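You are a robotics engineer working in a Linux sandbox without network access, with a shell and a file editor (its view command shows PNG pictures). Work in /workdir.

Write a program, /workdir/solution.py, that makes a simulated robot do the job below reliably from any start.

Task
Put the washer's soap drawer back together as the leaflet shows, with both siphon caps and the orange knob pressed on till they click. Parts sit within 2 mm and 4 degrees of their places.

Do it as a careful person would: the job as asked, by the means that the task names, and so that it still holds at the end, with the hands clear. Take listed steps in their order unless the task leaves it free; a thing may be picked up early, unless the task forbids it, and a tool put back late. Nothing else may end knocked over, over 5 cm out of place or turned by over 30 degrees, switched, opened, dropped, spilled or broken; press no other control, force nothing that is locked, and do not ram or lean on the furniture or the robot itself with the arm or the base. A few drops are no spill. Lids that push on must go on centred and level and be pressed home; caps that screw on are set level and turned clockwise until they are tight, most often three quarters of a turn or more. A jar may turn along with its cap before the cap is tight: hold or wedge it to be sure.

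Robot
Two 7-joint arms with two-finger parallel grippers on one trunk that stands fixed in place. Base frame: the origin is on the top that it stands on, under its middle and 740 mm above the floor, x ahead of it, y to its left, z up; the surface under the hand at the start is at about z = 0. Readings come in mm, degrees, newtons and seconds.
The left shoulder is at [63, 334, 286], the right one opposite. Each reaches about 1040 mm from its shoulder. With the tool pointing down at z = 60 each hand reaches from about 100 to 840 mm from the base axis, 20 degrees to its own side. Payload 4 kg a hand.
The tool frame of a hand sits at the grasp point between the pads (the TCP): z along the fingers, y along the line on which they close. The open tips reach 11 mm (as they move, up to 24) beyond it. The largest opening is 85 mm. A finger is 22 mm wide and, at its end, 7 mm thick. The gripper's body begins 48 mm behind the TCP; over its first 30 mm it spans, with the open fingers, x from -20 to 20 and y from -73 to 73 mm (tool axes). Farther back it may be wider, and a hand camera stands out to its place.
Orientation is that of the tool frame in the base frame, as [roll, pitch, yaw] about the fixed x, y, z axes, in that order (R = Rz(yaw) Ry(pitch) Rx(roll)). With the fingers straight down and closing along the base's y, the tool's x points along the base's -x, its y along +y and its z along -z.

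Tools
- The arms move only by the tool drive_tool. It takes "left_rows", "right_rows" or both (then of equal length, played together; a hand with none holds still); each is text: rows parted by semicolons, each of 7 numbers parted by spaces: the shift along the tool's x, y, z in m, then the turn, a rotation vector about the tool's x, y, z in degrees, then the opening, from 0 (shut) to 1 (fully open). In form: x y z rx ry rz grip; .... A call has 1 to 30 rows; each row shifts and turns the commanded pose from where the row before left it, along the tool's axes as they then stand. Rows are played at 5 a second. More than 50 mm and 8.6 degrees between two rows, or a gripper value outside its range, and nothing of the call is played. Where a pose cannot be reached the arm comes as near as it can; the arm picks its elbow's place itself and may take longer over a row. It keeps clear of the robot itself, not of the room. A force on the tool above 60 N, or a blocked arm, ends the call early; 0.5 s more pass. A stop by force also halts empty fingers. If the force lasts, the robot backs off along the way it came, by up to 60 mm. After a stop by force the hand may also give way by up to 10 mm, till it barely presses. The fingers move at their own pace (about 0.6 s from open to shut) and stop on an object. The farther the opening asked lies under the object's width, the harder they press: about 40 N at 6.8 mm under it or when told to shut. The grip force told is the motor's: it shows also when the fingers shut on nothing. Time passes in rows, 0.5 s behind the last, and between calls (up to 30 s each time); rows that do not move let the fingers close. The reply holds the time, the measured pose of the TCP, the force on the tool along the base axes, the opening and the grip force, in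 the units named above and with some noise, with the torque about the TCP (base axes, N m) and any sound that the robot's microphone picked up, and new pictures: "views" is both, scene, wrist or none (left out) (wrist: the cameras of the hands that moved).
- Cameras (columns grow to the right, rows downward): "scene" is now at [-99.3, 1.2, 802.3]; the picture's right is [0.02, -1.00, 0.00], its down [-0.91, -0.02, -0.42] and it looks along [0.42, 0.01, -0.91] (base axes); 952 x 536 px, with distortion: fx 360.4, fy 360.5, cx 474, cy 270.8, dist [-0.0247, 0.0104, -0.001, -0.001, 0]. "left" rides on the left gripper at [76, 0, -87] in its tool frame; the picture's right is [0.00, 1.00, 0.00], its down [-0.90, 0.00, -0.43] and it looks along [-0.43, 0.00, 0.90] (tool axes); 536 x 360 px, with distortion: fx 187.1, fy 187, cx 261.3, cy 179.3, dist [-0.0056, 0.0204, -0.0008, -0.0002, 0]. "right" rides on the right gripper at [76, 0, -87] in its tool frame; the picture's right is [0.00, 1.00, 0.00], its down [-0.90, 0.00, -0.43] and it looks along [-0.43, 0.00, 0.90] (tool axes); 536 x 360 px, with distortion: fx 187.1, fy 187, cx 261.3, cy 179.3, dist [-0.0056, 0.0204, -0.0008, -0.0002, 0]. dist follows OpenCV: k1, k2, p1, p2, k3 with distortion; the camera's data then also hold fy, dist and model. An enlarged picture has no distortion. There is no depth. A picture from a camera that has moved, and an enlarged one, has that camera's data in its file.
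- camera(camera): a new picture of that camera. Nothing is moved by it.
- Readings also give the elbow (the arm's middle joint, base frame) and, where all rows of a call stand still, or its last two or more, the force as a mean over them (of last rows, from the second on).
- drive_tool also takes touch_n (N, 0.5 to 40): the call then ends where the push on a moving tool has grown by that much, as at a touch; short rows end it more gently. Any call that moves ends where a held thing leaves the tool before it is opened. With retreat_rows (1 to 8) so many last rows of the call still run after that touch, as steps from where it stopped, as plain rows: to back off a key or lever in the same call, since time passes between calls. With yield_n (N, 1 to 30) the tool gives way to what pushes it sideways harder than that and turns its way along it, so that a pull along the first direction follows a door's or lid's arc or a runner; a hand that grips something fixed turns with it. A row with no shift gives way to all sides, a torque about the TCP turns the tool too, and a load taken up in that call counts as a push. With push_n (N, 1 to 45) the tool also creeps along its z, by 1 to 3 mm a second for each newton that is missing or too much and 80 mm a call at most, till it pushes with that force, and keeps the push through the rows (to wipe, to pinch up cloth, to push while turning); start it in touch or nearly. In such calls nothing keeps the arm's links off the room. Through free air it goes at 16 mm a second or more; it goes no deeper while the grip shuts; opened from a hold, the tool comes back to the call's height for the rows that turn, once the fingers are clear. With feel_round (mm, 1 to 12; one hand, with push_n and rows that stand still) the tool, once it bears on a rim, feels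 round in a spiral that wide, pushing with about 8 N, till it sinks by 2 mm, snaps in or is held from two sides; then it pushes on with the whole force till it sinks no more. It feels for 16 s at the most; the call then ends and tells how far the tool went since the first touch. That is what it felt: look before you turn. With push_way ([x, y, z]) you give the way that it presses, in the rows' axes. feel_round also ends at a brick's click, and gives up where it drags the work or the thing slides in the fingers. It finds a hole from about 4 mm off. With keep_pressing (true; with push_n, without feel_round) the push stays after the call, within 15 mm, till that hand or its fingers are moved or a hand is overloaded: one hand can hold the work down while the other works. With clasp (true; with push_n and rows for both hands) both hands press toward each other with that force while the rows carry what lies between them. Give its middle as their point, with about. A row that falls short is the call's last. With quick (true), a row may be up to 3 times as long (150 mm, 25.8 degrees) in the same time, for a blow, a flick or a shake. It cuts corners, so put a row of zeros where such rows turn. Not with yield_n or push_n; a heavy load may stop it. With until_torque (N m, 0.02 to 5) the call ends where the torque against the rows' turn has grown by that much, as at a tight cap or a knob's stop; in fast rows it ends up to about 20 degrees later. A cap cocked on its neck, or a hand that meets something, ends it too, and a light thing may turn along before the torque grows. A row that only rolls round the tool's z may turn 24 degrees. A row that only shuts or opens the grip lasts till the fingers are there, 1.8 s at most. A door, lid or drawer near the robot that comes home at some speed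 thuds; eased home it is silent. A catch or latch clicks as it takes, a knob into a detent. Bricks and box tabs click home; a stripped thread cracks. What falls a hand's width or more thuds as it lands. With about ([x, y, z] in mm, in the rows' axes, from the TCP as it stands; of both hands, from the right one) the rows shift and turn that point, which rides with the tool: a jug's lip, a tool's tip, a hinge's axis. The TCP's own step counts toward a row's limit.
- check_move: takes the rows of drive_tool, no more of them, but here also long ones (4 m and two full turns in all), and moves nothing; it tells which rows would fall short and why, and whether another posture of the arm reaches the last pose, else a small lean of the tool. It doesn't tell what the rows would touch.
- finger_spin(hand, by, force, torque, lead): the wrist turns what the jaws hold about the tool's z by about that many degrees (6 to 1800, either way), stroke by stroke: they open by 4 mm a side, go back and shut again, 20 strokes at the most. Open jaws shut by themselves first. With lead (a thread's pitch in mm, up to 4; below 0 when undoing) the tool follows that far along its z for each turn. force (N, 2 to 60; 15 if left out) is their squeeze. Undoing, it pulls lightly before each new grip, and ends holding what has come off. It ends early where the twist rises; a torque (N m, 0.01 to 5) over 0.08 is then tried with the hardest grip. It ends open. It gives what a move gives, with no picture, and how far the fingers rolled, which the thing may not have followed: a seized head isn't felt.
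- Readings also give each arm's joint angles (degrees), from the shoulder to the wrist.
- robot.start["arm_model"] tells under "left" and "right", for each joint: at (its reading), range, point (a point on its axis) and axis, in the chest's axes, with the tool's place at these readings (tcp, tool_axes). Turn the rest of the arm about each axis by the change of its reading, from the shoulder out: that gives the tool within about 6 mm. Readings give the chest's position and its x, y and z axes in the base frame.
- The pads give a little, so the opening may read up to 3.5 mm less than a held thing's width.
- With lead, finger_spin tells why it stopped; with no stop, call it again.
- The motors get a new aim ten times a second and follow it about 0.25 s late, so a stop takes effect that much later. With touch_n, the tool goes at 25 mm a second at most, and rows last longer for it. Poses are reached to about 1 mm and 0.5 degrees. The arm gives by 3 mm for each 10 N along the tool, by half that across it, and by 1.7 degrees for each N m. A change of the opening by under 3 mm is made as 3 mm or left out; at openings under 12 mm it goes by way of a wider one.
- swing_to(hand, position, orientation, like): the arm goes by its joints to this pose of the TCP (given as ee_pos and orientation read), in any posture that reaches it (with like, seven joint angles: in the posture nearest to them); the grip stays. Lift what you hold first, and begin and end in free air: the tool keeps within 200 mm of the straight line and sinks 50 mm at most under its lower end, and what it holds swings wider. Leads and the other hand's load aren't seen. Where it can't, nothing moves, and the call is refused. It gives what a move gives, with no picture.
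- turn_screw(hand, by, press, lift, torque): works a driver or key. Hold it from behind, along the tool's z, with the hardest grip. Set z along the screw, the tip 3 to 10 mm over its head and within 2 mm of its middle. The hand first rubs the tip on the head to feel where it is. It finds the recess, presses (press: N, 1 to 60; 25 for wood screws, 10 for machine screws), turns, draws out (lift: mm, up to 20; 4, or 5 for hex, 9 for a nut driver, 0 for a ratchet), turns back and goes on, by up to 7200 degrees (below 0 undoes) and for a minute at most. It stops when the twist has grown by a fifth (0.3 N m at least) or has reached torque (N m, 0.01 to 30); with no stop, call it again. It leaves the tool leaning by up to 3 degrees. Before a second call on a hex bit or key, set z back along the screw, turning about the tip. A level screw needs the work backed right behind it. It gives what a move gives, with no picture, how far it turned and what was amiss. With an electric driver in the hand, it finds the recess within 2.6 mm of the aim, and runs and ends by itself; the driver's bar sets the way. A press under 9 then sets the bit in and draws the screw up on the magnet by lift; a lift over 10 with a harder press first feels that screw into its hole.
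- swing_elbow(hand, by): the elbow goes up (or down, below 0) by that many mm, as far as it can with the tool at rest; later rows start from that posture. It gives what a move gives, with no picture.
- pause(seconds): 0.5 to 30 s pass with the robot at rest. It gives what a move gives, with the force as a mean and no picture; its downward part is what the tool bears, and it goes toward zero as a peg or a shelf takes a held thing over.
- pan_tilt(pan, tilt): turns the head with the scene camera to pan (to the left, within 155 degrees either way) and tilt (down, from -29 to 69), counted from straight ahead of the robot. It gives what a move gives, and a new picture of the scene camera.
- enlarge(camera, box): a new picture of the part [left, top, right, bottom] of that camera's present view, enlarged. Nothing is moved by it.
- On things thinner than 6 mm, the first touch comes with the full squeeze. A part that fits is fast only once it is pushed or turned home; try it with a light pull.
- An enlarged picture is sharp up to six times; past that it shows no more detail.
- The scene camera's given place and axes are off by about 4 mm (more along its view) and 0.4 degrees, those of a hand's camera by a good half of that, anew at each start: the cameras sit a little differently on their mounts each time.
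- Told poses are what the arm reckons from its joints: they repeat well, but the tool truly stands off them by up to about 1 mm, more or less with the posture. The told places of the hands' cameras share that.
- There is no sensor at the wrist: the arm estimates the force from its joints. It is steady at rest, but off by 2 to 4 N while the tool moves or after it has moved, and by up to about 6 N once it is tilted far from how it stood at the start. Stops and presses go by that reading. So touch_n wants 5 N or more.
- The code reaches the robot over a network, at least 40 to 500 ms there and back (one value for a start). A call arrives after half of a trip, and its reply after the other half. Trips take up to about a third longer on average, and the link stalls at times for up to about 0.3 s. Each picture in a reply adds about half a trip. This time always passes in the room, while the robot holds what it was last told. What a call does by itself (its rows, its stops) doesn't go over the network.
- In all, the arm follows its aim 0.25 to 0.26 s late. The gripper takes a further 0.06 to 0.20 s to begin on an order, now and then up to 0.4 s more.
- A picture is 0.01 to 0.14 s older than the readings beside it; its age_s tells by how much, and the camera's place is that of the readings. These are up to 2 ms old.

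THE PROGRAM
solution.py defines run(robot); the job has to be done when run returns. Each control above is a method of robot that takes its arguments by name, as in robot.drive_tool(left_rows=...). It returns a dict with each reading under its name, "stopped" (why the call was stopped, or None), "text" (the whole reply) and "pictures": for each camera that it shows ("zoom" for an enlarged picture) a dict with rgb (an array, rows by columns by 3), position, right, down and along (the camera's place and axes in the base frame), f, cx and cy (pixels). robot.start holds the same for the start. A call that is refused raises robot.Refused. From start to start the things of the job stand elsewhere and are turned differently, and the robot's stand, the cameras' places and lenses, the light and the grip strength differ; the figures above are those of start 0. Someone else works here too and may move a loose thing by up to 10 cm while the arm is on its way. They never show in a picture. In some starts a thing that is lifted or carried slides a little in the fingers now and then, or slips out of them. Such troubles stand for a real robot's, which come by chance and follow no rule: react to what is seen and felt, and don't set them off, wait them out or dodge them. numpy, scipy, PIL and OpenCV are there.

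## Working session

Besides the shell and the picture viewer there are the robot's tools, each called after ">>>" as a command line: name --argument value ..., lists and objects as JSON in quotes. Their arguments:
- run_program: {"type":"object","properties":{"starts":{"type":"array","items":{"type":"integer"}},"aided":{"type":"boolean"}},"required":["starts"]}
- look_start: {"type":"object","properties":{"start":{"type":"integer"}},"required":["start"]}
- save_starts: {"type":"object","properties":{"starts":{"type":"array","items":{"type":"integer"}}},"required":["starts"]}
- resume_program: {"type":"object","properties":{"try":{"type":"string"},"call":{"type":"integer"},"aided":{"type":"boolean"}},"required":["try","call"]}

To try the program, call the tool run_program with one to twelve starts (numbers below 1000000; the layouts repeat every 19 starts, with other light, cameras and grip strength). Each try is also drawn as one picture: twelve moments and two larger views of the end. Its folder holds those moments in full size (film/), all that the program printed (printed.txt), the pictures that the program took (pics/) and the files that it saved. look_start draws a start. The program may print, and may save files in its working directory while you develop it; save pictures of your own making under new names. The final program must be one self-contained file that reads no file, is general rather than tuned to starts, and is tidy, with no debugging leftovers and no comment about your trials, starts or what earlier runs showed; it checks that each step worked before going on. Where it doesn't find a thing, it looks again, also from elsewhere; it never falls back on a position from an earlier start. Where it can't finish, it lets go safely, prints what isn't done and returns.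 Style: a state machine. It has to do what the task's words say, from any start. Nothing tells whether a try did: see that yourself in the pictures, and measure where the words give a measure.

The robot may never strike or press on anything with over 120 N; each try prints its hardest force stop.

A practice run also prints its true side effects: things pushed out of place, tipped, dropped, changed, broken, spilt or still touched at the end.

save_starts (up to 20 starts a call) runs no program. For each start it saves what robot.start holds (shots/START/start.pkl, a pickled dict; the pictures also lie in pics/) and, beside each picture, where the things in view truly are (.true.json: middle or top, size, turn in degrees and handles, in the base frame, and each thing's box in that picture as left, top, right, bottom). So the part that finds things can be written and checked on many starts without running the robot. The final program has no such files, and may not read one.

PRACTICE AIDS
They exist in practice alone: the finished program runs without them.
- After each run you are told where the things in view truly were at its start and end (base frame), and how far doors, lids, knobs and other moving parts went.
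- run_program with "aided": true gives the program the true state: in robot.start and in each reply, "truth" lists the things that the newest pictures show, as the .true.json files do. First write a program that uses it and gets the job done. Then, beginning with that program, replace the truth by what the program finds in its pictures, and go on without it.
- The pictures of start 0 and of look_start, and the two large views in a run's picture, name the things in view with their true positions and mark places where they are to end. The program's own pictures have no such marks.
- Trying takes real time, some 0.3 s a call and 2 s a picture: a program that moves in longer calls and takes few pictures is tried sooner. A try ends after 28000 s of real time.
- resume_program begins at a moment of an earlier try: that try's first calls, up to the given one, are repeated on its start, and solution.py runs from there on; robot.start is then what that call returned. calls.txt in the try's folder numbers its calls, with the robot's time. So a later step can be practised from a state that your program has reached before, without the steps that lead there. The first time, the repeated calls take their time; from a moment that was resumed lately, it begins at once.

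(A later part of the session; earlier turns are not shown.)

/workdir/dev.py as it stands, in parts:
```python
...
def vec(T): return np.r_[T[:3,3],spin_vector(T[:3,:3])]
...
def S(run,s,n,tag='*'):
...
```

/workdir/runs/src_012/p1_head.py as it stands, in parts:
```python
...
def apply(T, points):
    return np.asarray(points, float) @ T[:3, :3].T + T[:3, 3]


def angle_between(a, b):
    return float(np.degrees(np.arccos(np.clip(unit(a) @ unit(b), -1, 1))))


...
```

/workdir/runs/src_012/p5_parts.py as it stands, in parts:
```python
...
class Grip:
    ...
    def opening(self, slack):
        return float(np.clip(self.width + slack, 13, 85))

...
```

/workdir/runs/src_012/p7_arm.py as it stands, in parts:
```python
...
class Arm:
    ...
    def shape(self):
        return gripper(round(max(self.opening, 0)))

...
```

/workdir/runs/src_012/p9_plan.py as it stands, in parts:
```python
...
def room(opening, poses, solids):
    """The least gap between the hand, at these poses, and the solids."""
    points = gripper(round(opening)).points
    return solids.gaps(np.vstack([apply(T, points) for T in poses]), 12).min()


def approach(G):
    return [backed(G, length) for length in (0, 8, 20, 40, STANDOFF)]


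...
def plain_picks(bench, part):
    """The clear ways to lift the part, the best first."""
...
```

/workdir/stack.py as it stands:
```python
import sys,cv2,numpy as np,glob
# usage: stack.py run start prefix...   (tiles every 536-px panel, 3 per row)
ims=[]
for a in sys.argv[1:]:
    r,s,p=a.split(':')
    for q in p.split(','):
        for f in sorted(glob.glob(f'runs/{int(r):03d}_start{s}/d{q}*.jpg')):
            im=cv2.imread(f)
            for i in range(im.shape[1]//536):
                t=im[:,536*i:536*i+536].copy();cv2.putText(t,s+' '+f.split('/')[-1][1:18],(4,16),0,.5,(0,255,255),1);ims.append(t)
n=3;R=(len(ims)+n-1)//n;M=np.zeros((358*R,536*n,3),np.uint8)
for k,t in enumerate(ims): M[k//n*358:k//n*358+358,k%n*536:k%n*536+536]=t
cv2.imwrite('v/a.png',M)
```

View /workdir/runs/012_start14/film.png

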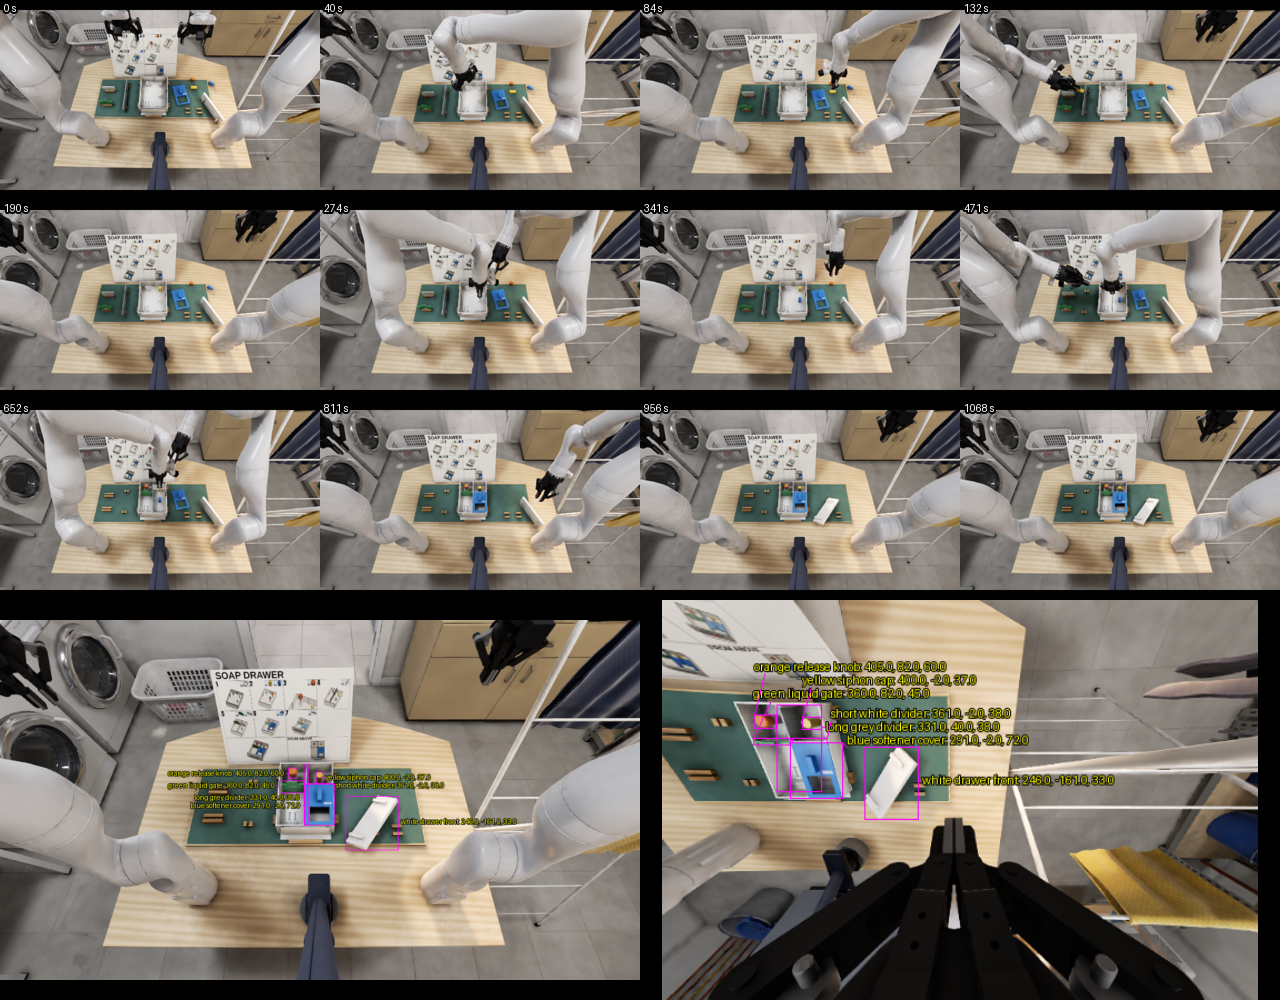

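```bash
cd /workdir && cat src/p4_models.py src/p5_parts.py; cat dev.py m20.py
```

```text
# ------------------------------------------------- the drawer and its board
# The tub's frame lies on the table under the middle of the tub; x points to its
# rear, y to its left. A part's frame lies at the foot of its body and has the
# tub's axes when the part is in its place.

BOARD_TOP, TUB_FLOOR, TUB_RIM = 9.0, 12.0, 64.0
SLOT_X = 30.0
YELLOW_POST, BLUE_POST, KNOB_POST = (69, -42), (-12, -42), (74, 42)
SIDES = (-1, 1)


def ribs(across, middle, span, z0, z1):
    """The two ribs of a guide slot, with tapered tops."""
    bodies = []
    for side in SIDES:
        width = (middle + side * 2.4, middle + side * 5.5)
        xs, ys, taper = (width, span, (1, 0)) if across == "x" else (span, width, (0, 1))
        bodies += [Block(xs, ys, (z0, z1 - 3)), Block(xs, ys, (z1 - 3, z1), top=taper)]
    return bodies


def post(centre, shoulder, top):
    return [Round(centre, (9.5, 9.5), (TUB_FLOOR, shoulder)),
            Round(centre, (5, 5), (shoulder, top - 1.5)),
            Round(centre, (5, 3.5), (top - 1.5, top))]


def plate(xs, ys):
    """A divider's plate, thinned along its lower edge."""
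    return [Block(xs, ys, (0, 3), foot=(1.2, 1.2)), Block(xs, ys, (3, 51))]


def thimble(radius, height, chamfer, groove):
    """A cap or knob: open at its foot, with a groove and a chamfer at its top."""
    return Shape([Round((0, 0), (radius, radius), (0, height - chamfer)),
                  Round((0, 0), (radius, radius - chamfer), (height - chamfer, height))],
                 rings=[(groove, radius), (0, 7.6), (0, 5.4, 2.2)], spacing=1.2)


TUB_BODIES = ([Block((-110, 110), (-85, 85), (BOARD_TOP, TUB_FLOOR)),
               Block((-132, -110), (-76, 76), (BOARD_TOP, TUB_FLOOR)),
               Block((-114, -110), (-60, 60), (TUB_FLOOR, 55)),
               Block((-117, -114), (-70, 70), (TUB_FLOOR, 55)),
               Block((-117, -114), (-70, 70), (55, 58), top=(0.8, 2.5))]
              + [Block((-110, 110), (81.9 * s, 85 * s), (TUB_FLOOR, TUB_RIM)) for s in SIDES]
              + [Block((106.9 * s, 110 * s), (-81.9, 81.9), (TUB_FLOOR, TUB_RIM)) for s in SIDES]
              + [b for s in SIDES for b in ribs("y", 0, (101 * s, 106.9 * s), TUB_FLOOR, 63)]
              + [b for s in SIDES for b in ribs("x", SLOT_X, (76 * s, 81.9 * s), TUB_FLOOR, 63)]
              + post(YELLOW_POST, 16, 45) + post(BLUE_POST, 16, 45) + post(KNOB_POST, 48, 60))
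CLEATS = ([Block(xs, (-50, 50), (BOARD_TOP, 23)) for xs in ((-147, -133), (111, 125))]
          + [Block(xs, (86 * s, 100 * s), (BOARD_TOP, 23)) for xs in ((-85, -55), (75, 105)) for s in SIDES])
RACKS = ([Block((x - 8, x + 8), (175 + 2.7 * s, 175 + 14 * s), (BOARD_TOP, 21)) for x in (-85, 65) for s in SIDES]
         + [Block((x + 2.7 * s, x + 13.5 * s), (255, 315), (BOARD_TOP, 21)) for x in (-65, 35) for s in SIDES]
         + [Block((-105.5 + 7.5 * s, -105.5 + 17.5 * s), (y - 15, y + 15), (BOARD_TOP, 21))
            for y in (-275, -205) for s in SIDES])
BOARD_BODIES = [Block((-150, 130), (-360, 360), (0, 8)), Block((-145.7, 125.7), (-355.7, 355.7), (8, BOARD_TOP))]

TUB = Shape(TUB_BODIES, spacing=4.0)
STATION = Shape(TUB_BODIES + BOARD_BODIES + CLEATS + RACKS, spacing=6.0)
CAP = thimble(10.4, 38.8, 1.5, 31.2)
KNOB = thimble(12.4, 22, 2.0, 13.6)
LONG = Shape(plate((-106, 106), (-2, 2)) + ribs("x", SLOT_X, (-7, 7), 0, 51))
SHORT = Shape(plate((-2, 2), (-39, 39)), spacing=2.0)
GATE = Shape(plate((-2, 2), (-39, 39)) + [Block((-2, 2), (-16, 16), (51, 65))], spacing=2.0)
COVER = Shape([Block((-10, 69), (-42, 42), (6, 9)), Block((-69, -58), (-42, 42), (6, 9)),
               Block((-10, 63), (-38.5, 38.5), (0, 6), foot=(1, 1)), Block((-66.5, -58), (-35, 35), (0, 6), foot=(1, 1)),
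               Block((2, 42), (-7, 7), (9, 27), fillet=1.5)]
              + [Block((-58, -10), (29.5 * s, 42 * s), (6, 9)) for s in SIDES]
              + [Block((-58, -10), (29.5 * s, 38.5 * s), (0, 6), foot=(1, 1)) for s in SIDES], spacing=2.5)
FRONT = Shape([Block((-7, 7), (-95, 95), (0, 72), fillet=1.5), Block((-20.5, -7), (-50, 50), (38, 50), fillet=1.5)]
              + [Block((7, 13.6), (70.8 * s, 75 * s), (0, 50)) for s in SIDES]
              + [Block((10.6, 13.6), (64.7 * s, 70.8 * s), (0, 50)) for s in SIDES])

# Round the board: the table, the leaflet behind it, the clothes airer to its
# right, and (in the base frame) the mast and boom of the robot's head.
TABLE = Solids.of([Block((-420, 260), (-520, 520), (-40, 0))])
LEAFLET = Shape([Block((0, 5), (-210, 210), (0, 303))], spacing=10.0)
AIRER = Solids.of([Block((-700, 800), (-900, -530), (-740, 1200))])
MAST = Solids.of([Round((0, 0), (56, 56), (0, 260))])
BOOM = Solids.of([Round((-50, 0), (75, 75), (260, 900))])


# ----------------------------------------------------- parts and their grips

def tip_reach(opening):
    """How far the fingertips stand beyond the TCP at this opening."""
    return float(np.interp(opening, (20, 35, 50, 70, 85), (24, 23.3, 21.5, 16.5, 11)))


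class Grip:
    """A way to hold a part: `T` is the tool's pose in the part's frame.

    A `placing` grip leaves the part free to go into its place.
    """

    def __init__(self, T, width, cost, placing):
        self.T, self.width, self.cost, self.placing = T, width, cost, placing

    def opening(self, slack):
        return float(np.clip(self.width + slack, 13, 85))

    def fits(self, opening):
        return max(self.width - 4, 0.8) < opening < self.width + 3


LEANS = (0, -15, 15, -30, 30)


def pinch(tips, inward, closing, width, cost=0.0, placing=False, leans=LEANS):
    """The grips whose fingertips reach `tips`, leaning about the closing line, with the camera on either side."""
    grips = []
    for lean, side in itertools.product(leans, SIDES):
        z = spin(closing * lean) @ inward
        y = closing * side
        place = np.array(tips) - inward * 11 * abs(np.sin(np.radians(lean))) - z * tip_reach(width)
        grips.append(Grip(pose(place, np.stack([np.cross(y, z), y, z], 1)), width, cost + abs(lean) / 20, placing))
    return grips


def thimble_grips(shape, depths, levels):
    """From the top and the foot, `depths` deep; from the side, with the pads at `levels`; and by both ends."""
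    width, height = 2 * shape.high[0], shape.high[2]
    grips = []
    for angle, (rank, depth) in itertools.product(range(0, 180, 30), enumerate(depths)):
        closing, leans = spin(Z * angle) @ Y, (0,) if angle else LEANS
        grips += pinch((0, 0, height - depth), -Z, closing, width, rank / 2, True, leans)
        grips += pinch((0, 0, depth), Z, closing, width, 1 + rank / 2, False, leans)
    for roll in (0, -12, 12, -25, 25):
        R, cost = spin(Z * roll), abs(roll) / 20
        for (rank, level), beyond in itertools.product(enumerate(levels), (7.5, 4)):
            grips += pinch(R @ (beyond, 0, level), R @ X, R @ Y, width, cost + rank + (7.5 - beyond) / 2)
        for aside in (0, -5, 5):
            grips += pinch(R @ (5, aside, height / 2), R @ X, Z, height, cost + 4 + abs(aside) / 4, leans=(0,))
    return grips


def flat_grips(normal, tips, closing, width, cost):
    """Across a plate that lies on either face; `tips` is mirrored in its middle plane."""
    return [g for s in SIDES for g in pinch(tips + (s - 1) * (tips @ normal) * normal, -s * normal, closing, width, cost)]


def rim_grips(normal, half, height, width, places):
    """On both ends and the foot of a plate that has tumbled; `half` is half its length."""
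    along = np.abs(np.cross(normal, Z))
    grips = []
    for depth, cost in ((16, 2), (9, 3)):
        grips += [g for at in places for g in pinch(along * at + Z * depth, Z, normal, width, cost + abs(at) / 30)]
        grips += [g for s in SIDES for z in (11, height / 2, height - 11)
                  for g in pinch(along * s * (half - depth) + Z * z, -s * along, normal, width, cost)]
    return grips


def long_grips():
    grips = [g for x in (0, -12, -24, -50, 55) for z in (24, 34, 42)
             for g in pinch((x, 0, z), -Z, Y, 4, abs(x) / 30 + (z - 24) / 15, True, LEANS[:3])]
    grips += flat_grips(Y, np.array([SLOT_X, 2.3, 22]), X, 11, 1.0)
    grips += [g for x in (-48, -20, 52) for g in flat_grips(Y, np.array([x, -3.0, 25.5]), Z, 51, 1.5)]
    return grips + rim_grips(Y, 106, 51, 4, (0, -24, 55))


def cross_grips(height):
    """For the gate and the short divider, which are `height` high at their middle."""
    grips = [g for y in (0, -14, 14, -28, 28) for depth in (29, 17, 10)
             for g in pinch((0, y, (51 if y else height) - depth), -Z, X, 4, abs(y) / 12 + (29 - depth) / 15, True)]
    grips += [g for z in (14, 37) for g in flat_grips(X, np.array([-1.5, 0, z]), Y, 78, z / 14)]
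    grips += flat_grips(X, np.array([-1.5, 0, height / 2]), Z, height, 2.0)
    return grips + rim_grips(X, 39, 51, 4, (0, -25, 25))


def cover_grips():
    grips = [g for x, z in ((20, 10.5), (20, 16), (10, 13), (34, 13))
             for g in pinch((x, 0, z), -Z, Y, 14, abs(x - 20) / 10 + (z - 10.5) / 4, True)]
    grips += [g for s in SIDES for g in pinch((-24, 35.7 * s, 12), Z, Y, 12.5, 1)]
    grips += [g for s in SIDES for x in (-20, 55) for g in pinch((x, 29 * s, 4.5), -s * Y, Z, 9, 2)]
    return grips + pinch((52, 0, 4.5), -X, Z, 9, 2) + pinch((-56, 0, 4.5), X, Z, 9, 3)


def front_grips():
    grips = [g for y in (0, -25, 25) for z in (55.5, 60)
             for g in pinch((0, y, z), -Z, X, 14, abs(y) / 25 + (z - 55.5) / 5, True)]
    grips += [g for y in (-25, 0, 25) for g in flat_grips(X, np.array([-5.0, y, 36]), Z, 72, 1.0)]
    grips += pinch((-9, 0, 44), X, Z, 12, 1.5)
    return grips + rim_grips(X, 95, 72, 14, (0, -25, 25))


class Part:
    """A loose part: its look, its place in the tub's frame and what is known of it.

    `entry` is the height of its foot where it first meets its guides, `travel` its way from there.
    """

    def __init__(self, name, colour, shape, seat, entry, grips, rests):
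        self.name, self.colour, self.shape, self.grips = name, colour, shape, grips
        self.seat, self.travel = shift(*seat), entry - seat[2]
        self.rests = [np.eye(4)] + rests
        self.round = bool(shape.rounds)
        self.size = shape.high - shape.low
        self.area = np.prod(np.sort(self.size)[1:])
        self.T, self.guesses, self.lost_at = None, [], None
        self.placed = self.tumbled = False

    def lose(self, T):
        self.T, self.lost_at, self.tumbled = None, T, True

    def solids(self):
        return NOTHING if self.T is None else self.shape.solids.moved(self.T)

    def middle(self):
        return apply(self.T, self.shape.middle)

    def corners(self):
        return apply(self.T, list(itertools.product(*zip(self.shape.low, self.shape.high))))

    def look_alikes(self, T):
        """This pose, and those turned end over end that could be taken for it."""
        standing = T[2, 2] > 0.8 and not self.tumbled
        axes = [X] if self.round else [Z] if standing else [X, Y, Z]
        if self.shape in (SHORT, GATE):
            axes = [] if standing else [X]
        return [T] + [T @ about(self.shape.middle, turn(axis, 180)) for axis in axes]

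    def canonical(self, T):
        """The one among the same-looking poses that the grips are laid out for."""
        if self.round:
            return T @ turn(Z, np.degrees(np.arctan2(-T[2, 1], -T[2, 0])))
        if self.shape in (SHORT, GATE) and T[0, 0] < 0:
            return T @ turn(Z, 180)
        return T

    def apart(self, A, B):
        """How far the part's middle moves, and by how much it turns, between two poses."""
        angle = angle_between(A[:3, 2], B[:3, 2]) if self.round else distance(A, B)[1]
        return float(np.linalg.norm(apply(A, self.shape.middle) - apply(B, self.shape.middle))), angle

    def distinct(self, poses):
        """The first few of these poses, leaving out those that are much like an earlier one."""
        kept = []
        for T in poses:
            if len(kept) < 6 and all(np.any(np.greater(self.apart(T, other), (6, 20))) for other in kept):
                kept.append(T)
        return kept


def leaflet_parts():
    """The parts in the order of the leaflet's steps."""
    on_x, on_y = [turn(Y, 90), turn(Y, -90)], [turn(X, 90), turn(X, -90)]
    cap_grips, knob_grips = thimble_grips(CAP, (26, 15, 11), (8, 13, 20, 30)), thimble_grips(KNOB, (18, 13, 9), (-1, 11, 20))
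    return [Part("yellow siphon cap", "yellow", CAP, (*YELLOW_POST, 17), 45, cap_grips, on_x[:1]),
            Part("blue siphon cap", "blue", CAP, (*BLUE_POST, 17), 45, cap_grips, on_x[:1]),
            Part("orange knob", "orange", KNOB, (*KNOB_POST, 49), 60, knob_grips, on_x[:1]),
            Part("long divider", "grey", LONG, (0, 0, TUB_FLOOR), TUB_RIM, long_grips(), on_y[:1]),
            Part("green gate", "green", GATE, (SLOT_X, 42, TUB_FLOOR), TUB_RIM, cross_grips(65), on_x[:1]),
            Part("short divider", "white", SHORT, (SLOT_X, -42, TUB_FLOOR), TUB_RIM, cross_grips(51), on_x[:1]),
            Part("softener cover", "blue", COVER, (-40, -42, 58), TUB_RIM, cover_grips(), [turn(Y, 168)]),
            Part("drawer front", "white", FRONT, (-124.3, 0, TUB_FLOOR), TUB_RIM, front_grips(), on_x)]
import os
os.environ["OMP_NUM_THREADS"]="1";os.environ["OPENBLAS_NUM_THREADS"]="1"
import glob,time
from util import loadstart,loadpic,save,mosaic,lab,P,pickle,json
for f in sorted(glob.glob('/workdir/src/p[0-9a-z]_*.py')):
    exec(compile(open(f).read(),f,'exec'),globals())
np.set_printoptions(precision=2,suppress=True,linewidth=200)
def overlay(pic,items,k=2,hidden=NOTHING,crop=None):
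    im=cv2.resize(pic.rgb,None,fx=k,fy=k,interpolation=cv2.INTER_CUBIC)
    for shape,T in items:
        pts=apply(T,shape.outline(apply(invert(T),pic.eye))[0])
        pts=pts[~(hidden.hide(pts,pic.eye)|pic.cover.hide(pts,pic.eye,1.))]
        for u in pic.project(pts):
            if abs(u).max()<1e4: cv2.circle(im,tuple(np.rint(((u+.5)*k-.5)*8).astype(int).tolist()),6,(255,0,0),-1,cv2.LINE_AA,3)
    return im
def vec(T): return np.r_[T[:3,3],spin_vector(T[:3,:3])]
def R2(run,s,n): return pickle.load(open(f'/workdir/runs/{run:03d}_start{s}/{n}.pkl','rb'))
def prof(p,T,a,b,w=(0,0,0),thr=4):
    a=np.array(a,float);b=np.array(b,float);n=int(np.linalg.norm(b-a)/0.05)
    Xs=np.linspace(a,b,n);v=0
    for k in np.linspace(-1,1,7):
        uv=p.project(apply(T,Xs+k*np.array(w)));v=v+np.stack([ndimage.map_coordinates(p.rgb[...,c].astype(float),[uv[:,1],uv[:,0]],order=3) for c in range(3)],1)/7
    px=np.linalg.norm(uv[-1]-uv[0])/n
    g=ndimage.gaussian_filter1d(v,0.4/px,axis=0,order=1)/px;m=np.linalg.norm(g,axis=1)/1.73
    k=int(np.argmax(abs(b-a)))
    return ' '.join('%.1f(%+d)'%(Xs[i][k],m[i]*np.sign(g[i].sum())) for i in range(1,n-1) if m[i]>thr and m[i]>=m[i-1] and m[i]>m[i+1])
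def truth(s,name):
    return [t for t in json.load(open(f'/workdir/shots/{s}/pics/000_scene.true.json'))['things'] if t['name']==name][0]
NAMES={'yellow siphon cap':'yellow siphon cap','blue siphon cap':'blue siphon cap','orange knob':'orange release knob','long divider':'long grey divider','green gate':'green liquid gate','short divider':'short white divider','softener cover':'blue softener cover','drawer front':'white drawer front'}
class Fake:
    def __init__(s,n): s.start=loadstart(n)
def bench7(s):
    b=Bench(Fake(s))
    for a in b.arms: a.joints=a.rest; a.T=a.chain.forward(a.rest)[0][0]
    p=b._picture(R2(7,s,'s'),'scene')
    T=Fit(STATION,find_board(p),[p],(10,10,6,.4,.4,2),20).T
    T=shift(*T[:2,3])@turn(Z,yaw_of(T))
    z=b._picture(R2(7,s,'s_all'),'scene')
    ps=[z]+[Picture(R2(7,s,f'{n}{i}'),camera=n) for n in('left','right') for i in range(3)]
    b.mounts,b.tub=calibrate(STATION,T,ps)
    b.learn_white(z);b.find_leaflet(z)
    return b,z
def undump(f):
    d=pickle.load(open(glob.glob(f)[0],'rb'));ps=[]
    for x in d['pictures']:
        p=Picture.__new__(Picture);p.__dict__.update(x);p.cover=Solids(*x['cover']);ps.append(p)
    d['pictures']=ps;d['hidden']=Solids(*d['hidden']);return d
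def D(run,s,n): return undump(f'/workdir/runs/{run:03d}_start{s}/d{n:04d}*.pkl')
def S(run,s,n,tag='*'):
    d=pickle.load(open(sorted(glob.glob(f'/workdir/runs/{run:03d}_start{s}/s{n:04d}_{tag}.pkl'))[0],'rb'))
    r=Fake(s%19);r.start.update(d['model']);j=Job(r);b=j.bench
    b.tub,b.leaflet,b.mounts,b.white=d['tub'],d['leaflet'],d['mounts'],d['white']
    for p,x in zip(b.parts,d['parts']): p.__dict__.update(x)
    for a,x in zip(b.arms,d['arms']):
        a.__dict__.update(x);a.load=None if x['load'] is None else b.parts[x['load']]
    j.part=None if d['part'] is None else b.parts[d['part']];j.arm=None if d['arm'] is None else b.arms[d['arm']];j.target=d['target']
    g=d['grip'];j.grip=None if g is None else j.part.grips[g] if isinstance(g,int) else Grip(*g)
    j.extra=d.get('extra');return j,b
from dev import *
for s,n in((11,194),(10,163),(9,27),(2,117)):
    j,b=S(11,s,n,'approach');p=j.part
    t=time.time();k=plan_pick(b,p);print(s,len(p.grips),time.time()-t,k.arm.name,'%.1f'%k.cost,vec(k.grip.T),k.grip.placing,k.grip.width,k.posture.round())
j,b=S(11,9,64,'set_down');a=j.arm;t=time.time()
k=plan_set_down(b,a);print(time.time()-t,k.cost,vec(invert(b.tub)@k.T))
print([len(p.grips) for p in b.parts])
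```

```bash
cd /workdir && python3 stack.py 12:14:0491 && ls runs/012_start14 | tail -30
```

```text
s0465_x.pkl
s0467_inspect.pkl
s0477_search.pkl
s0491_choose.pkl
s0491_hunt.pkl
s0491_locate.pkl
s0491_recover.pkl
s0491_x.pkl
s0493_inspect.pkl
s0503_search.pkl
s0517_choose.pkl
s0517_hunt.pkl
s0517_locate.pkl
s0517_recover.pkl
s0517_x.pkl
s0519_inspect.pkl
s0529_choose.pkl
s0529_locate.pkl
s0529_recover.pkl
s0529_x.pkl
s0531_inspect.pkl
s0538_choose.pkl
s0538_locate.pkl
s0538_recover.pkl
s0538_x.pkl
s0541_inspect.pkl
s0548_choose.pkl
s0548_give_up.pkl
s0548_x.pkl
solution.py
```

View /workdir/v/a.png

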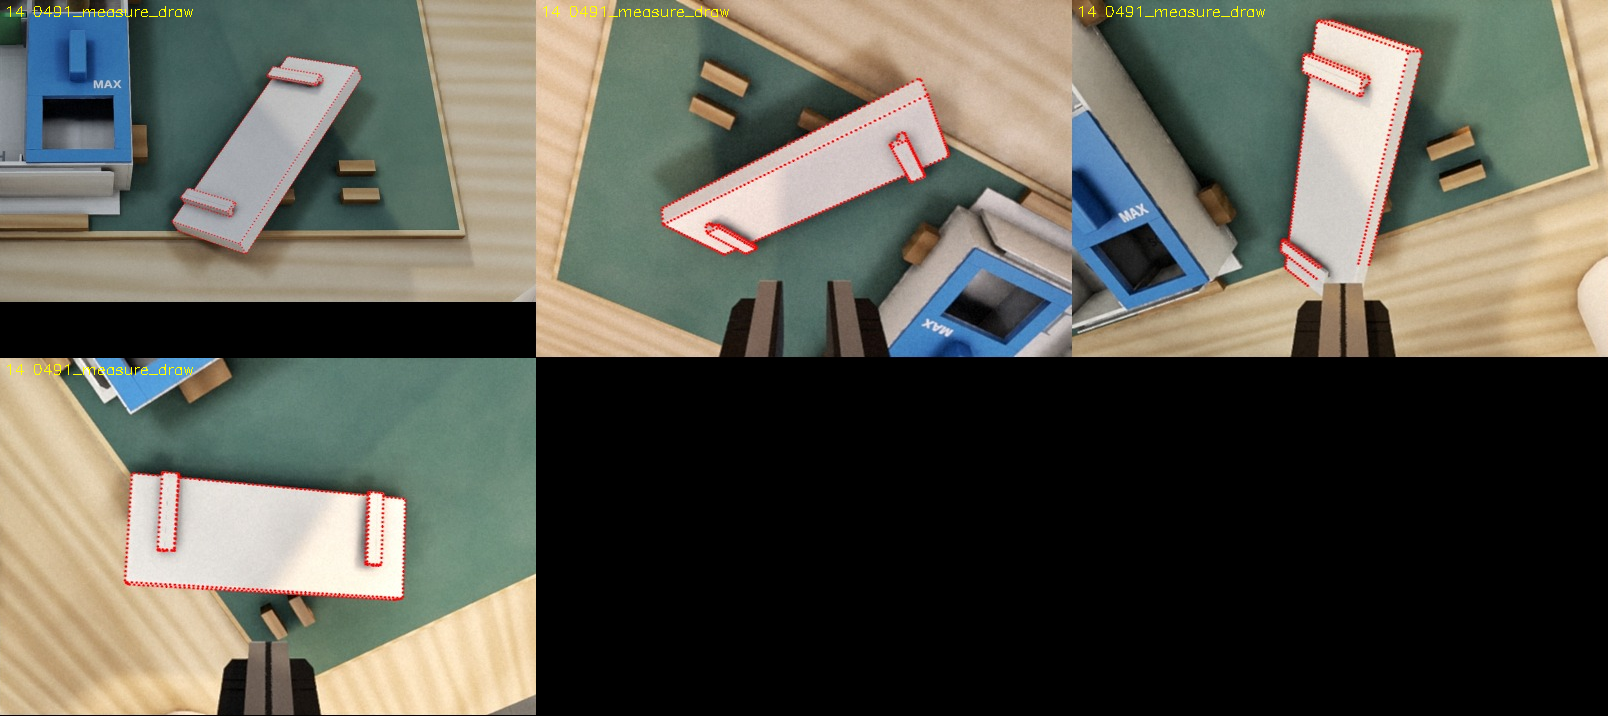

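```bash
cd /workdir && cat > m22.py <<'E'
from dev import *
j,b=S(12,14,491,'choose');p=j.part
print(p.T.round(2), apply(p.T,p.shape.corners)[:,2].min())
things=b.things(p)
rows=[]
for g in p.grips:
    G=p.T@g.T;sl=angle_between(G[:3,2],-Z)
    if sl<80:
        rows.append((sl,room(g.width,[G],things),room(g.opening(7),approach(G),things),room(g.opening(14),approach(G),things),g.width,vec(g.T)))
for r in sorted(rows,key=lambda r:-r[2])[:20]: print('%.0f %.1f %.1f %.1f'%r[:4],r[4],r[5])
print(len(plain_picks(b,p)))
E
python3 m22.py; cat src/p2_solids.py | sed -n 1,188p
```

```text
[[   0.34   -0.81   -0.47  263.04]
 [   0.47    0.58   -0.66 -135.32]
 [   0.81    0.      0.58   14.61]
 [   0.      0.      0.      1.  ]] 8.902920431707646
56 12.0 12.0 12.0 14 [   0.      6.21   86.03  119.27 -119.27   15.7 ]
56 12.0 12.0 12.0 14 [  0.     6.21  86.03 119.27 119.27 -15.7 ]
60 12.0 12.0 12.0 14 [   0.     12.     86.28  110.4  -110.4    29.58]
60 12.0 12.0 12.0 14 [  0.    12.    86.28 110.4  110.4  -29.58]
60 12.0 12.0 10.3 14 [   0.     37.     81.78  110.4  -110.4    29.58]
60 12.0 12.0 10.3 14 [  0.    37.    81.78 110.4  110.4  -29.58]
54 12.0 12.0 9.8 14 [   0.     25.     84.    127.28 -127.28    0.  ]
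54 12.0 12.0 9.8 14 [  0.    25.    84.   127.28 127.28   0.  ]
56 12.0 12.0 12.0 14 [   0.     31.21   86.03  119.27 -119.27   15.7 ]
56 12.0 12.0 12.0 14 [  0.    31.21  86.03 119.27 119.27 -15.7 ]
60 12.0 12.0 12.0 14 [   0.     37.     86.28  110.4  -110.4    29.58]
60 12.0 12.0 12.0 14 [  0.    37.    86.28 110.4  110.4  -29.58]
60 12.0 11.7 9.3 14 [   0.     12.     81.78  110.4  -110.4    29.58]
60 12.0 11.7 9.3 14 [  0.    12.    81.78 110.4  110.4  -29.58]
56 12.0 11.7 9.5 14 [   0.     31.21   81.53  119.27 -119.27   15.7 ]
56 12.0 11.7 9.5 14 [  0.    31.21  81.53 119.27 119.27 -15.7 ]
56 11.4 11.4 9.4 14 [   0.      6.21   81.53  119.27 -119.27   15.7 ]
56 11.4 11.4 9.4 14 [  0.     6.21  81.53 119.27 119.27 -15.7 ]
54 10.9 9.8 7.1 14 [   0.     25.     79.5   127.28 -127.28    0.  ]
54 10.9 9.8 7.1 14 [  0.    25.    79.5  127.28 127.28   0.  ]
0


# ------------------------------------------------------------ solid models

FACES, CORNERS = 12, 20


class Block:
    """A box; `top` and `foot` draw its upper and lower face in by (dx, dy)."""

    SIDES = ((0, 1, 3, 2), (4, 6, 7, 5), (0, 4, 5, 1), (2, 3, 7, 6), (0, 2, 6, 4), (1, 5, 7, 3))

    def __init__(self, xs, ys, zs, top=(0, 0), foot=(0, 0), fillet=0.0):
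        self.fillet = fillet
        self.corners = np.array([
            (x + sx * inset[0], y + sy * inset[1], z)
            for z, inset in zip(sorted(zs), (foot, top))
            for y, sy in zip(sorted(ys), (1, -1))
            for x, sx in zip(sorted(xs), (1, -1))], float)
        planes = []
        for side in self.SIDES:
            a, b, c, d = self.corners[list(side)]
            normal = unit(np.cross(c - a, d - b))
            normal *= np.sign(normal @ (a - self.corners.mean(0)))
            planes.append([*normal, normal @ a])
        self.planes = np.array(planes)

    def edges(self):
        """Yields both ends of each edge and the normals of its two faces."""
        for i, j in itertools.combinations(range(6), 2):
            ends = sorted(set(self.SIDES[i]) & set(self.SIDES[j]))
            if len(ends) == 2:
                yield (*self.corners[ends], self.planes[i, :3], self.planes[j, :3])


class Round:
    """An upright cylinder or cone, with radii `rs` at the heights `zs`."""

    def __init__(self, centre, rs, zs):
        self.centre, self.rs, self.zs = np.array([*centre, 0.0]), rs, zs
        count = FACES - 2
        angles = np.arange(count) * 2 * np.pi / count
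        ring = np.stack([np.cos(angles), np.sin(angles), 0 * angles], 1)
        self.corners = np.vstack([self.centre + r * ring + z * Z for r, z in zip(rs, zs)])
        inner = np.cos(np.pi / count) * np.array(rs)
        outward = unit(ring + np.roll(ring, 1, 0))
        normals = unit(outward * (zs[1] - zs[0]) + Z * (inner[0] - inner[1]))
        offsets = np.sum(normals * (self.centre + inner[0] * outward + zs[0] * Z), 1)
        self.planes = np.vstack([np.c_[normals, offsets], [0, 0, 1, zs[1]], [0, 0, -1, -zs[0]]])


class Solids:
    """Convex bodies as stacked planes and corners, for distance and line-of-sight tests."""

    def __init__(self, planes, corners):
        self.planes, self.corners = planes, corners
        self.low, self.high = corners.min(1), corners.max(1)

    @classmethod
    def of(cls, bodies):
        return cls(np.reshape([np.resize(b.planes, (FACES, 4)) for b in bodies], (-1, FACES, 4)),
                   np.reshape([np.resize(b.corners, (CORNERS, 3)) for b in bodies], (-1, CORNERS, 3)))

    def moved(self, T):
        normals = self.planes[..., :3] @ T[:3, :3].T
        offsets = self.planes[..., 3] + normals @ T[:3, 3]
        return Solids(np.concatenate([normals, offsets[..., None]], -1), apply(T, self.corners))

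    def __add__(self, other):
        return Solids(np.concatenate([self.planes, other.planes]), np.concatenate([self.corners, other.corners]))

    def gaps(self, points, within=100.0):
        """Distance of each point from the nearest body (below 0 inside), up to `within`."""
        gaps = np.full(len(points), float(within))
        if not len(points):
            return gaps
        near = np.all((self.low - within < points.max(0)) & (self.high + within > points.min(0)), 1)
        for planes, low, high in zip(self.planes[near], self.low[near], self.high[near]):
            boxed = np.linalg.norm(points - np.clip(points, low, high), axis=1)
            close = np.flatnonzero(boxed < gaps.clip(1e-9))
            heights = (points[close] @ planes[:, :3].T - planes[:, 3]).max(1)
            gaps[close] = np.minimum(gaps[close], np.where(boxed[close] > 0, np.maximum(heights, boxed[close]), heights))
        return gaps

    def blocked(self, points, eye, margin=-0.15):
        """The share of each point's way to the eye at which it leaves the last body, grown by `margin`.

        It is 0 where the way is free. The eye's own housing blocks nothing.
        """
        shares = np.zeros(len(points))
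        if not len(self.planes) or not len(points):
            return shares
        sights = eye - points
        rays, centres = unit(sights), (self.low + self.high) / 2
        radii = np.linalg.norm(self.high - centres, axis=1) + 1.5 * abs(margin)
        offside = np.sum((centres - eye) ** 2, 1)[:, None] - ((centres - eye) @ rays.T) ** 2
        apart = (self.planes[..., :3] @ eye - self.planes[..., 3]).max(1) > 8
        for planes, passing in zip(self.planes[apart], (offside < radii[:, None] ** 2)[apart]):
            close = np.flatnonzero(passing)
            rate = sights[close] @ planes[:, :3].T
            share = (planes[:, 3] + margin - points[close] @ planes[:, :3].T) / np.where(rate == 0, 1e-9, rate)
            enter, leave = np.where(rate < 0, share, 0).max(1).clip(0), np.where(rate >= 0, share, 1).min(1).clip(max=1)
            shares[close] = np.maximum(shares[close], leave * (leave > enter))
        return shares

    def hide(self, points, eye, margin=-0.15):
        return self.blocked(points, eye, margin) > 0


NOTHING = Solids.of([])


class Shape:
    """A thing made of blocks and rounds, with the edges that a camera sees on it.

    `rings` are further circles (z, radius, depth) round its z axis: a groove, or
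    the rim of a bore that is sunk by `depth` into the face at z.
    """

    def __init__(self, bodies, rings=(), spacing=3.0):
        self.solids = Solids.of(bodies)
        self.corners = np.vstack([b.corners for b in bodies])
        self.low, self.high = self.corners.min(0), self.corners.max(0)
        self.middle = (self.low + self.high) / 2
        self.rounds = [b for b in bodies if isinstance(b, Round)]
        self.spacing = spacing
        rows = [self._block_edges(b, Solids.of([o for o in bodies if o is not b]))
                for b in bodies if isinstance(b, Block)]
        circles = {(*b.centre[:2], z, r) for b in self.rounds for r, z in zip(b.rs, b.zs)}
        rows += [self._circle(*c) for c in sorted(circles)] + [self._circle(0, 0, *ring) for ring in rings]
        rows = np.vstack(rows)
        rows = rows[self.solids.gaps(rows[:, :3], 1) > -0.1]
        self.points, self.tangents, self.faces_a, self.faces_b = np.split(rows[:, :12], 4, 1)
        self.fillets, self.depths = rows[:, 12:13], rows[:, 13:]

    def _block_edges(self, block, others):
        rows = []
        for a, b, face_a, face_b in block.edges():
            length = np.linalg.norm(b - a)
            if length >= 2.5:
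                count = int(max(2, length / self.spacing))
                for share in (np.arange(count) + 0.5) / count:
                    rows.append([*(a + share * (b - a)), *unit(b - a), *face_a, *face_b, block.fillet, 0])
        rows = np.array(rows)
        keep = np.ones(len(rows), bool)
        if len(others.planes):
            for face, other in ((rows[:, 6:9], rows[:, 9:12]), (rows[:, 9:12], rows[:, 6:9])):
                beyond = rows[:, :3] + 0.1 * other
                flush = (others.gaps(beyond - 0.1 * face, 1) < 0) & (others.gaps(beyond + 0.1 * face, 1) > 0)
                keep &= ~flush
        return rows[keep]

    def _circle(self, x, y, z, radius, depth=0.0):
        rows = []
        for angle in np.linspace(0, 360, int(max(12, 2 * np.pi * radius / self.spacing)), endpoint=False):
            ways = np.array([spin(Z * angle) @ X, Z, -Z])
            point = (x, y, z) + radius * ways[0]
            faces = ways[np.argsort(-self.solids.gaps(point + ways, 2))]
            sharp = self.solids.gaps(point + faces[1:2], 2)[0] > 0.3
            rows.append([*point, *np.cross(Z, ways[0]), *faces[0], *faces[int(sharp)], 0, depth])
        return np.array(rows)

    def outline(self, eye):
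        """Points and tangents of the edges that show from `eye`, all in the shape's frame."""
        sight = unit(eye - self.points)
        corner = unit(self.faces_a + self.faces_b)
        rim = unit(np.cross(sight, self.tangents))
        rim *= np.sign(np.sum(rim * corner, 1))[:, None]
        on_rim = np.sum(self.faces_a * sight, 1) * np.sum(self.faces_b * sight, 1) < 0
        rounded = np.where(on_rim[:, None], rim, corner) - self.faces_a - self.faces_b
        probes, tangents = [self.points], [self.tangents]
        points = [self.points + self.fillets * rounded + self.depths * Z]
        for body in self.rounds:
            (r0, r1), (z0, z1) = body.rs, body.zs
            to_eye = eye - body.centre
            cosine = (r0 + (r1 - r0) * (to_eye[2] - z0) / (z1 - z0)) / max(np.hypot(*to_eye[:2]), 1e-6)
            if abs(cosine) < 0.95:
                count = int(max(2, (z1 - z0) / self.spacing))
                shares = (np.arange(count)[:, None] + 0.5) / count
                for side in (-1, 1):
                    angle = np.arctan2(to_eye[1], to_eye[0]) + side * np.arccos(cosine)
                    out = np.array([np.cos(angle), np.sin(angle), 0])
                    a, b = body.centre + r0 * out + z0 * Z, body.centre + r1 * out + z1 * Z
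                    points.append(a + shares * (b - a))
                    probes.append(points[-1])
                    tangents.append(np.tile(unit(b - a), (count, 1)))
        seen = ~self.solids.hide(np.vstack(probes), eye)
        return np.vstack(points)[seen], np.vstack(tangents)[seen]
```

```bash
cd /workdir && grep -A42 "CARRY drawer" runs/012_start8/log.txt | grep -v anchor | cut -c1-200; echo; grep -A25 "CARRY drawer" runs/012_start7/log.txt | grep -v anchor| cut -c1-200; echo;  grep -A25 "CARRY green" runs/012_start14/log.txt | grep -v anchor| cut -c1-200
```

```text
 872.8 #472 CARRY drawer front
 881.1 #475 ALIGN drawer front
 882.1 #479    load sup 0.91 n 713 chg [ 0.53 -0.02 -1.46 -0.8   0.01  0.09] drift [ 0.6  0.1  1.4  0.1 -0.1  0.8  0.1 -0.6  0.6] vs grip [ 0.52 -0.2  -0.64 -0.69  0.23 -0.12] w 13.7 
 889.6 #487    load sup 0.83 n 725 chg [ 0.2   0.65  0.97 -0.56 -0.13  0.01] drift [ 0.  -0.   0.6 -0.   0.  -0.2 -0.   0.  -0.5] vs grip [ 0.75  0.31  0.33 -1.25  0.09 -0.11] w 13.7 
 899.2 #495    off [ 0.05 -0.83 59.41 -0.3  -0.15  0.01] yaw 0
 899.2 #495 INSERT drawer front
 901.7 #496    > drive_tool left {'touch_n': 8.0} stopped in row 8 (left hand): the force on the tool changed by as much [] p [206.1, -10.0, 147.6] F [0.6, 0.2, 0.9] w 13.7
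 901.7 #496    off [ 0.2  -0.59 51.3  -0.   -0.25  0.11] yaw 0
 901.7 #496 BACK_OUT drawer front
 903.0 #497 ALIGN drawer front
 904.0 #501    load sup 0.85 n 718 chg [-0.37 -0.12 -0.29  0.12 -0.02 -0.06] drift [-0.  -0.   0.5 -0.  -0.  -0.3  0.  -0.  -0.5] vs grip [ 0.39  0.22  0.05 -1.13  0.07 -0.17] w 13.7 
 913.5 #509    off [-0.08  0.01 60.29 -0.18  0.13  0.07] yaw 0
 913.5 #509 INSERT drawer front
 916.0 #510    > drive_tool left {'touch_n': 8.0} stopped in row 8 (left hand): the force on the tool changed by as much [] p [206.4, -10.1, 148.0] F [0.0, -0.1, 1.8] w 13.7
 916.0 #510    off [ 0.17 -0.44 51.99 -0.08  0.03  0.07] yaw 0
 916.0 #510 BACK_OUT drawer front
 917.4 #511 ALIGN drawer front
 918.4 #515    load sup 0.92 n 715 chg [ 0.11  0.09 -0.12  1.18 -0.09  0.01] drift [-0.1  0.1  0.7 -0.1  0.1  0.2  0.1  0.1  0.6] vs grip [ 0.51  0.6  -0.06  0.05 -0.01 -0.17] w 13.7 
 922.1 #517    off [ 0.91 -0.19 60.31 -0.09  0.14  0.06] yaw 0
 922.1 #517 INSERT drawer front
 924.6 #518    > drive_tool left {'touch_n': 8.0} stopped in row 9 (left hand): the force on the tool changed by as much [] p [207.7, -9.6, 148.1] F [0.8, 1.3, 0.3] w 13.7
 924.6 #518    off [ 0.91 -0.09 52.21 -0.09  0.14  0.06] yaw 0
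 924.6 #518 BACK_OUT drawer front
 926.0 #519 ALIGN drawer front
 926.9 #523    load sup 0.85 n 720 chg [ 0.09 -0.38  0.21 -1.19 -0.13 -0.01] drift [ 0.  -0.   0.6  0.  -0.  -0.3  0.  -0.  -0.4] vs grip [ 0.64 -0.07  0.14 -1.13 -0.15 -0.18] w 13.7 
 932.5 #527    off [-0.77 -0.32 60.41  0.04 -0.37  0.07] yaw 0
 932.5 #527 INSERT drawer front
 942.8 #529    > drive_tool left {'touch_n': 8.0} stopped in row 13 (left hand): the force on the tool changed by as muc [] p [205.6, -10.0, 96.2] F [-0.8, 0.8, -0.7] w 13.7

 935.2 #517 CARRY drawer front
 944.0 #520 ALIGN drawer front
 944.9 #524    load sup 0.90 n 725 chg [-0.4   0.23 -0.88 -0.29 -0.04  0.38] drift [-0.1  0.1  1.2  0.1  0.2 -0.1 -0.   0.1  0.3] vs grip [ 0.2   0.16 -0.72 -0.27 -0.14  0.25] w 13.7 
 949.2 #529    load sup 0.93 n 747 chg [ 0.03  0.08  0.58 -0.08  0.04 -0.05] drift [-0.4 -0.   0.8 -0.   0.2 -0.  -0.1  0.3  0.3] vs grip [ 0.23  0.22 -0.13 -0.35 -0.1   0.2 ] w 13.7 
 951.5 #530    off [-0.01 -0.31 60.1  -0.3  -0.15  0.18] yaw -0
 951.5 #530 INSERT drawer front
 954.4 #531    > drive_tool left {'touch_n': 8.0} stopped in row 11 (left hand): the force on the tool changed by as muc [] p [206.3, 64.3, 140.9] F [-2.0, -0.7, -0.1] w 13.7
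 954.4 #531    off [ 0.68 -1.8  49.93 -0.8  -0.25  0.29] yaw -0
 954.4 #531 BACK_OUT drawer front
 955.9 #532 ALIGN drawer front
 956.8 #536    load sup 0.92 n 758 chg [-0.04 -0.65 -0.21  0.32  0.27  0.  ] drift [-0.6  0.   0.7 -0.   0.3  0.6 -0.1  0.4  0.3] vs grip [ 0.12 -0.35 -0.34 -0.03  0.17  0.2 ] w 13.7 
 965.3 #544    off [ 0.    0.23 59.67  0.23  0.43  0.28] yaw -0
 965.3 #544 INSERT drawer front
 975.4 #546    > drive_tool left {'touch_n': 8.0} stopped in row 13 (left hand): the force on the tool changed by as muc [] p [205.6, 64.8, 91.2] F [-0.1, -1.0, 1.7] w 13.7
 975.4 #546    off [-0.21 -0.18  0.1  -0.07  0.23  0.08] yaw -0
 975.4 #546 RELEASE drawer front
 981.0 #549 CHECK drawer front

 531.1 #278 CARRY green gate
 540.7 #281 ALIGN green gate
 541.7 #288    load sup 0.85 n 417 chg [-0.26 -1.07  0.51  0.02 -0.11  0.03] drift [-0.1  0.  -1.  -0.  -0.  -0.1  0.1  0.  -1.2] vs grip [ 0.11 -1.07  1.59  0.07 -0.12  0.06] w 3.9 
 547.4 #296    load sup 0.87 n 399 chg [-0.22  0.12  0.09  0.03  0.05  0.03] drift [-0.1 -0.  -1.3  0.1  0.  -0.1  0.1  0.  -0.9] vs grip [-0.12 -0.95  1.68  0.1  -0.07  0.09] w 3.9 
 547.4 #296    off [ 0.15 -0.43 59.94  0.02 -0.01 -0.07] yaw -0
 547.4 #296 INSERT green gate
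 559.3 #298    > drive_tool right {'touch_n': 8.0} stopped in row 9 (right hand): the force on the tool changed by as muc [] p [360.4, 81.6, 81.6] F [-1.2, -1.7, 2.7] w 3.9
 559.3 #298    off [ 0.46 -0.23  7.84  0.02 -0.01 -0.07] yaw -0
 559.3 #298 BACK_OUT green gate
 563.7 #299 ALIGN green gate
 564.6 #306    load sup 0.83 n 423 chg [ 0.18 -0.43  6.48 -0.22 -0.09 -0.08] drift [ 0.1 -0.1 -0.6 -0.2 -0.   0.   0.1 -0.1 -1.3] vs grip [ 0. -0.  0.  0.  0.  0.] w 3.9 SLID
 569.5 #314    load sup 0.85 n 426 chg [-0.07 -0.23  0.16 -0.02  0.15  0.  ] drift [ 0.1 -0.1 -0.5 -0.1  0.  -0.4  0.  -0.1 -1.1] vs grip [-0.11 -0.24  0.16 -0.02  0.15  0.  ] w 3.9 
 569.5 #314    off [-0.39 -0.04 59.82  0.08  0.25  0.01] yaw -0
 569.5 #314 INSERT green gate
```

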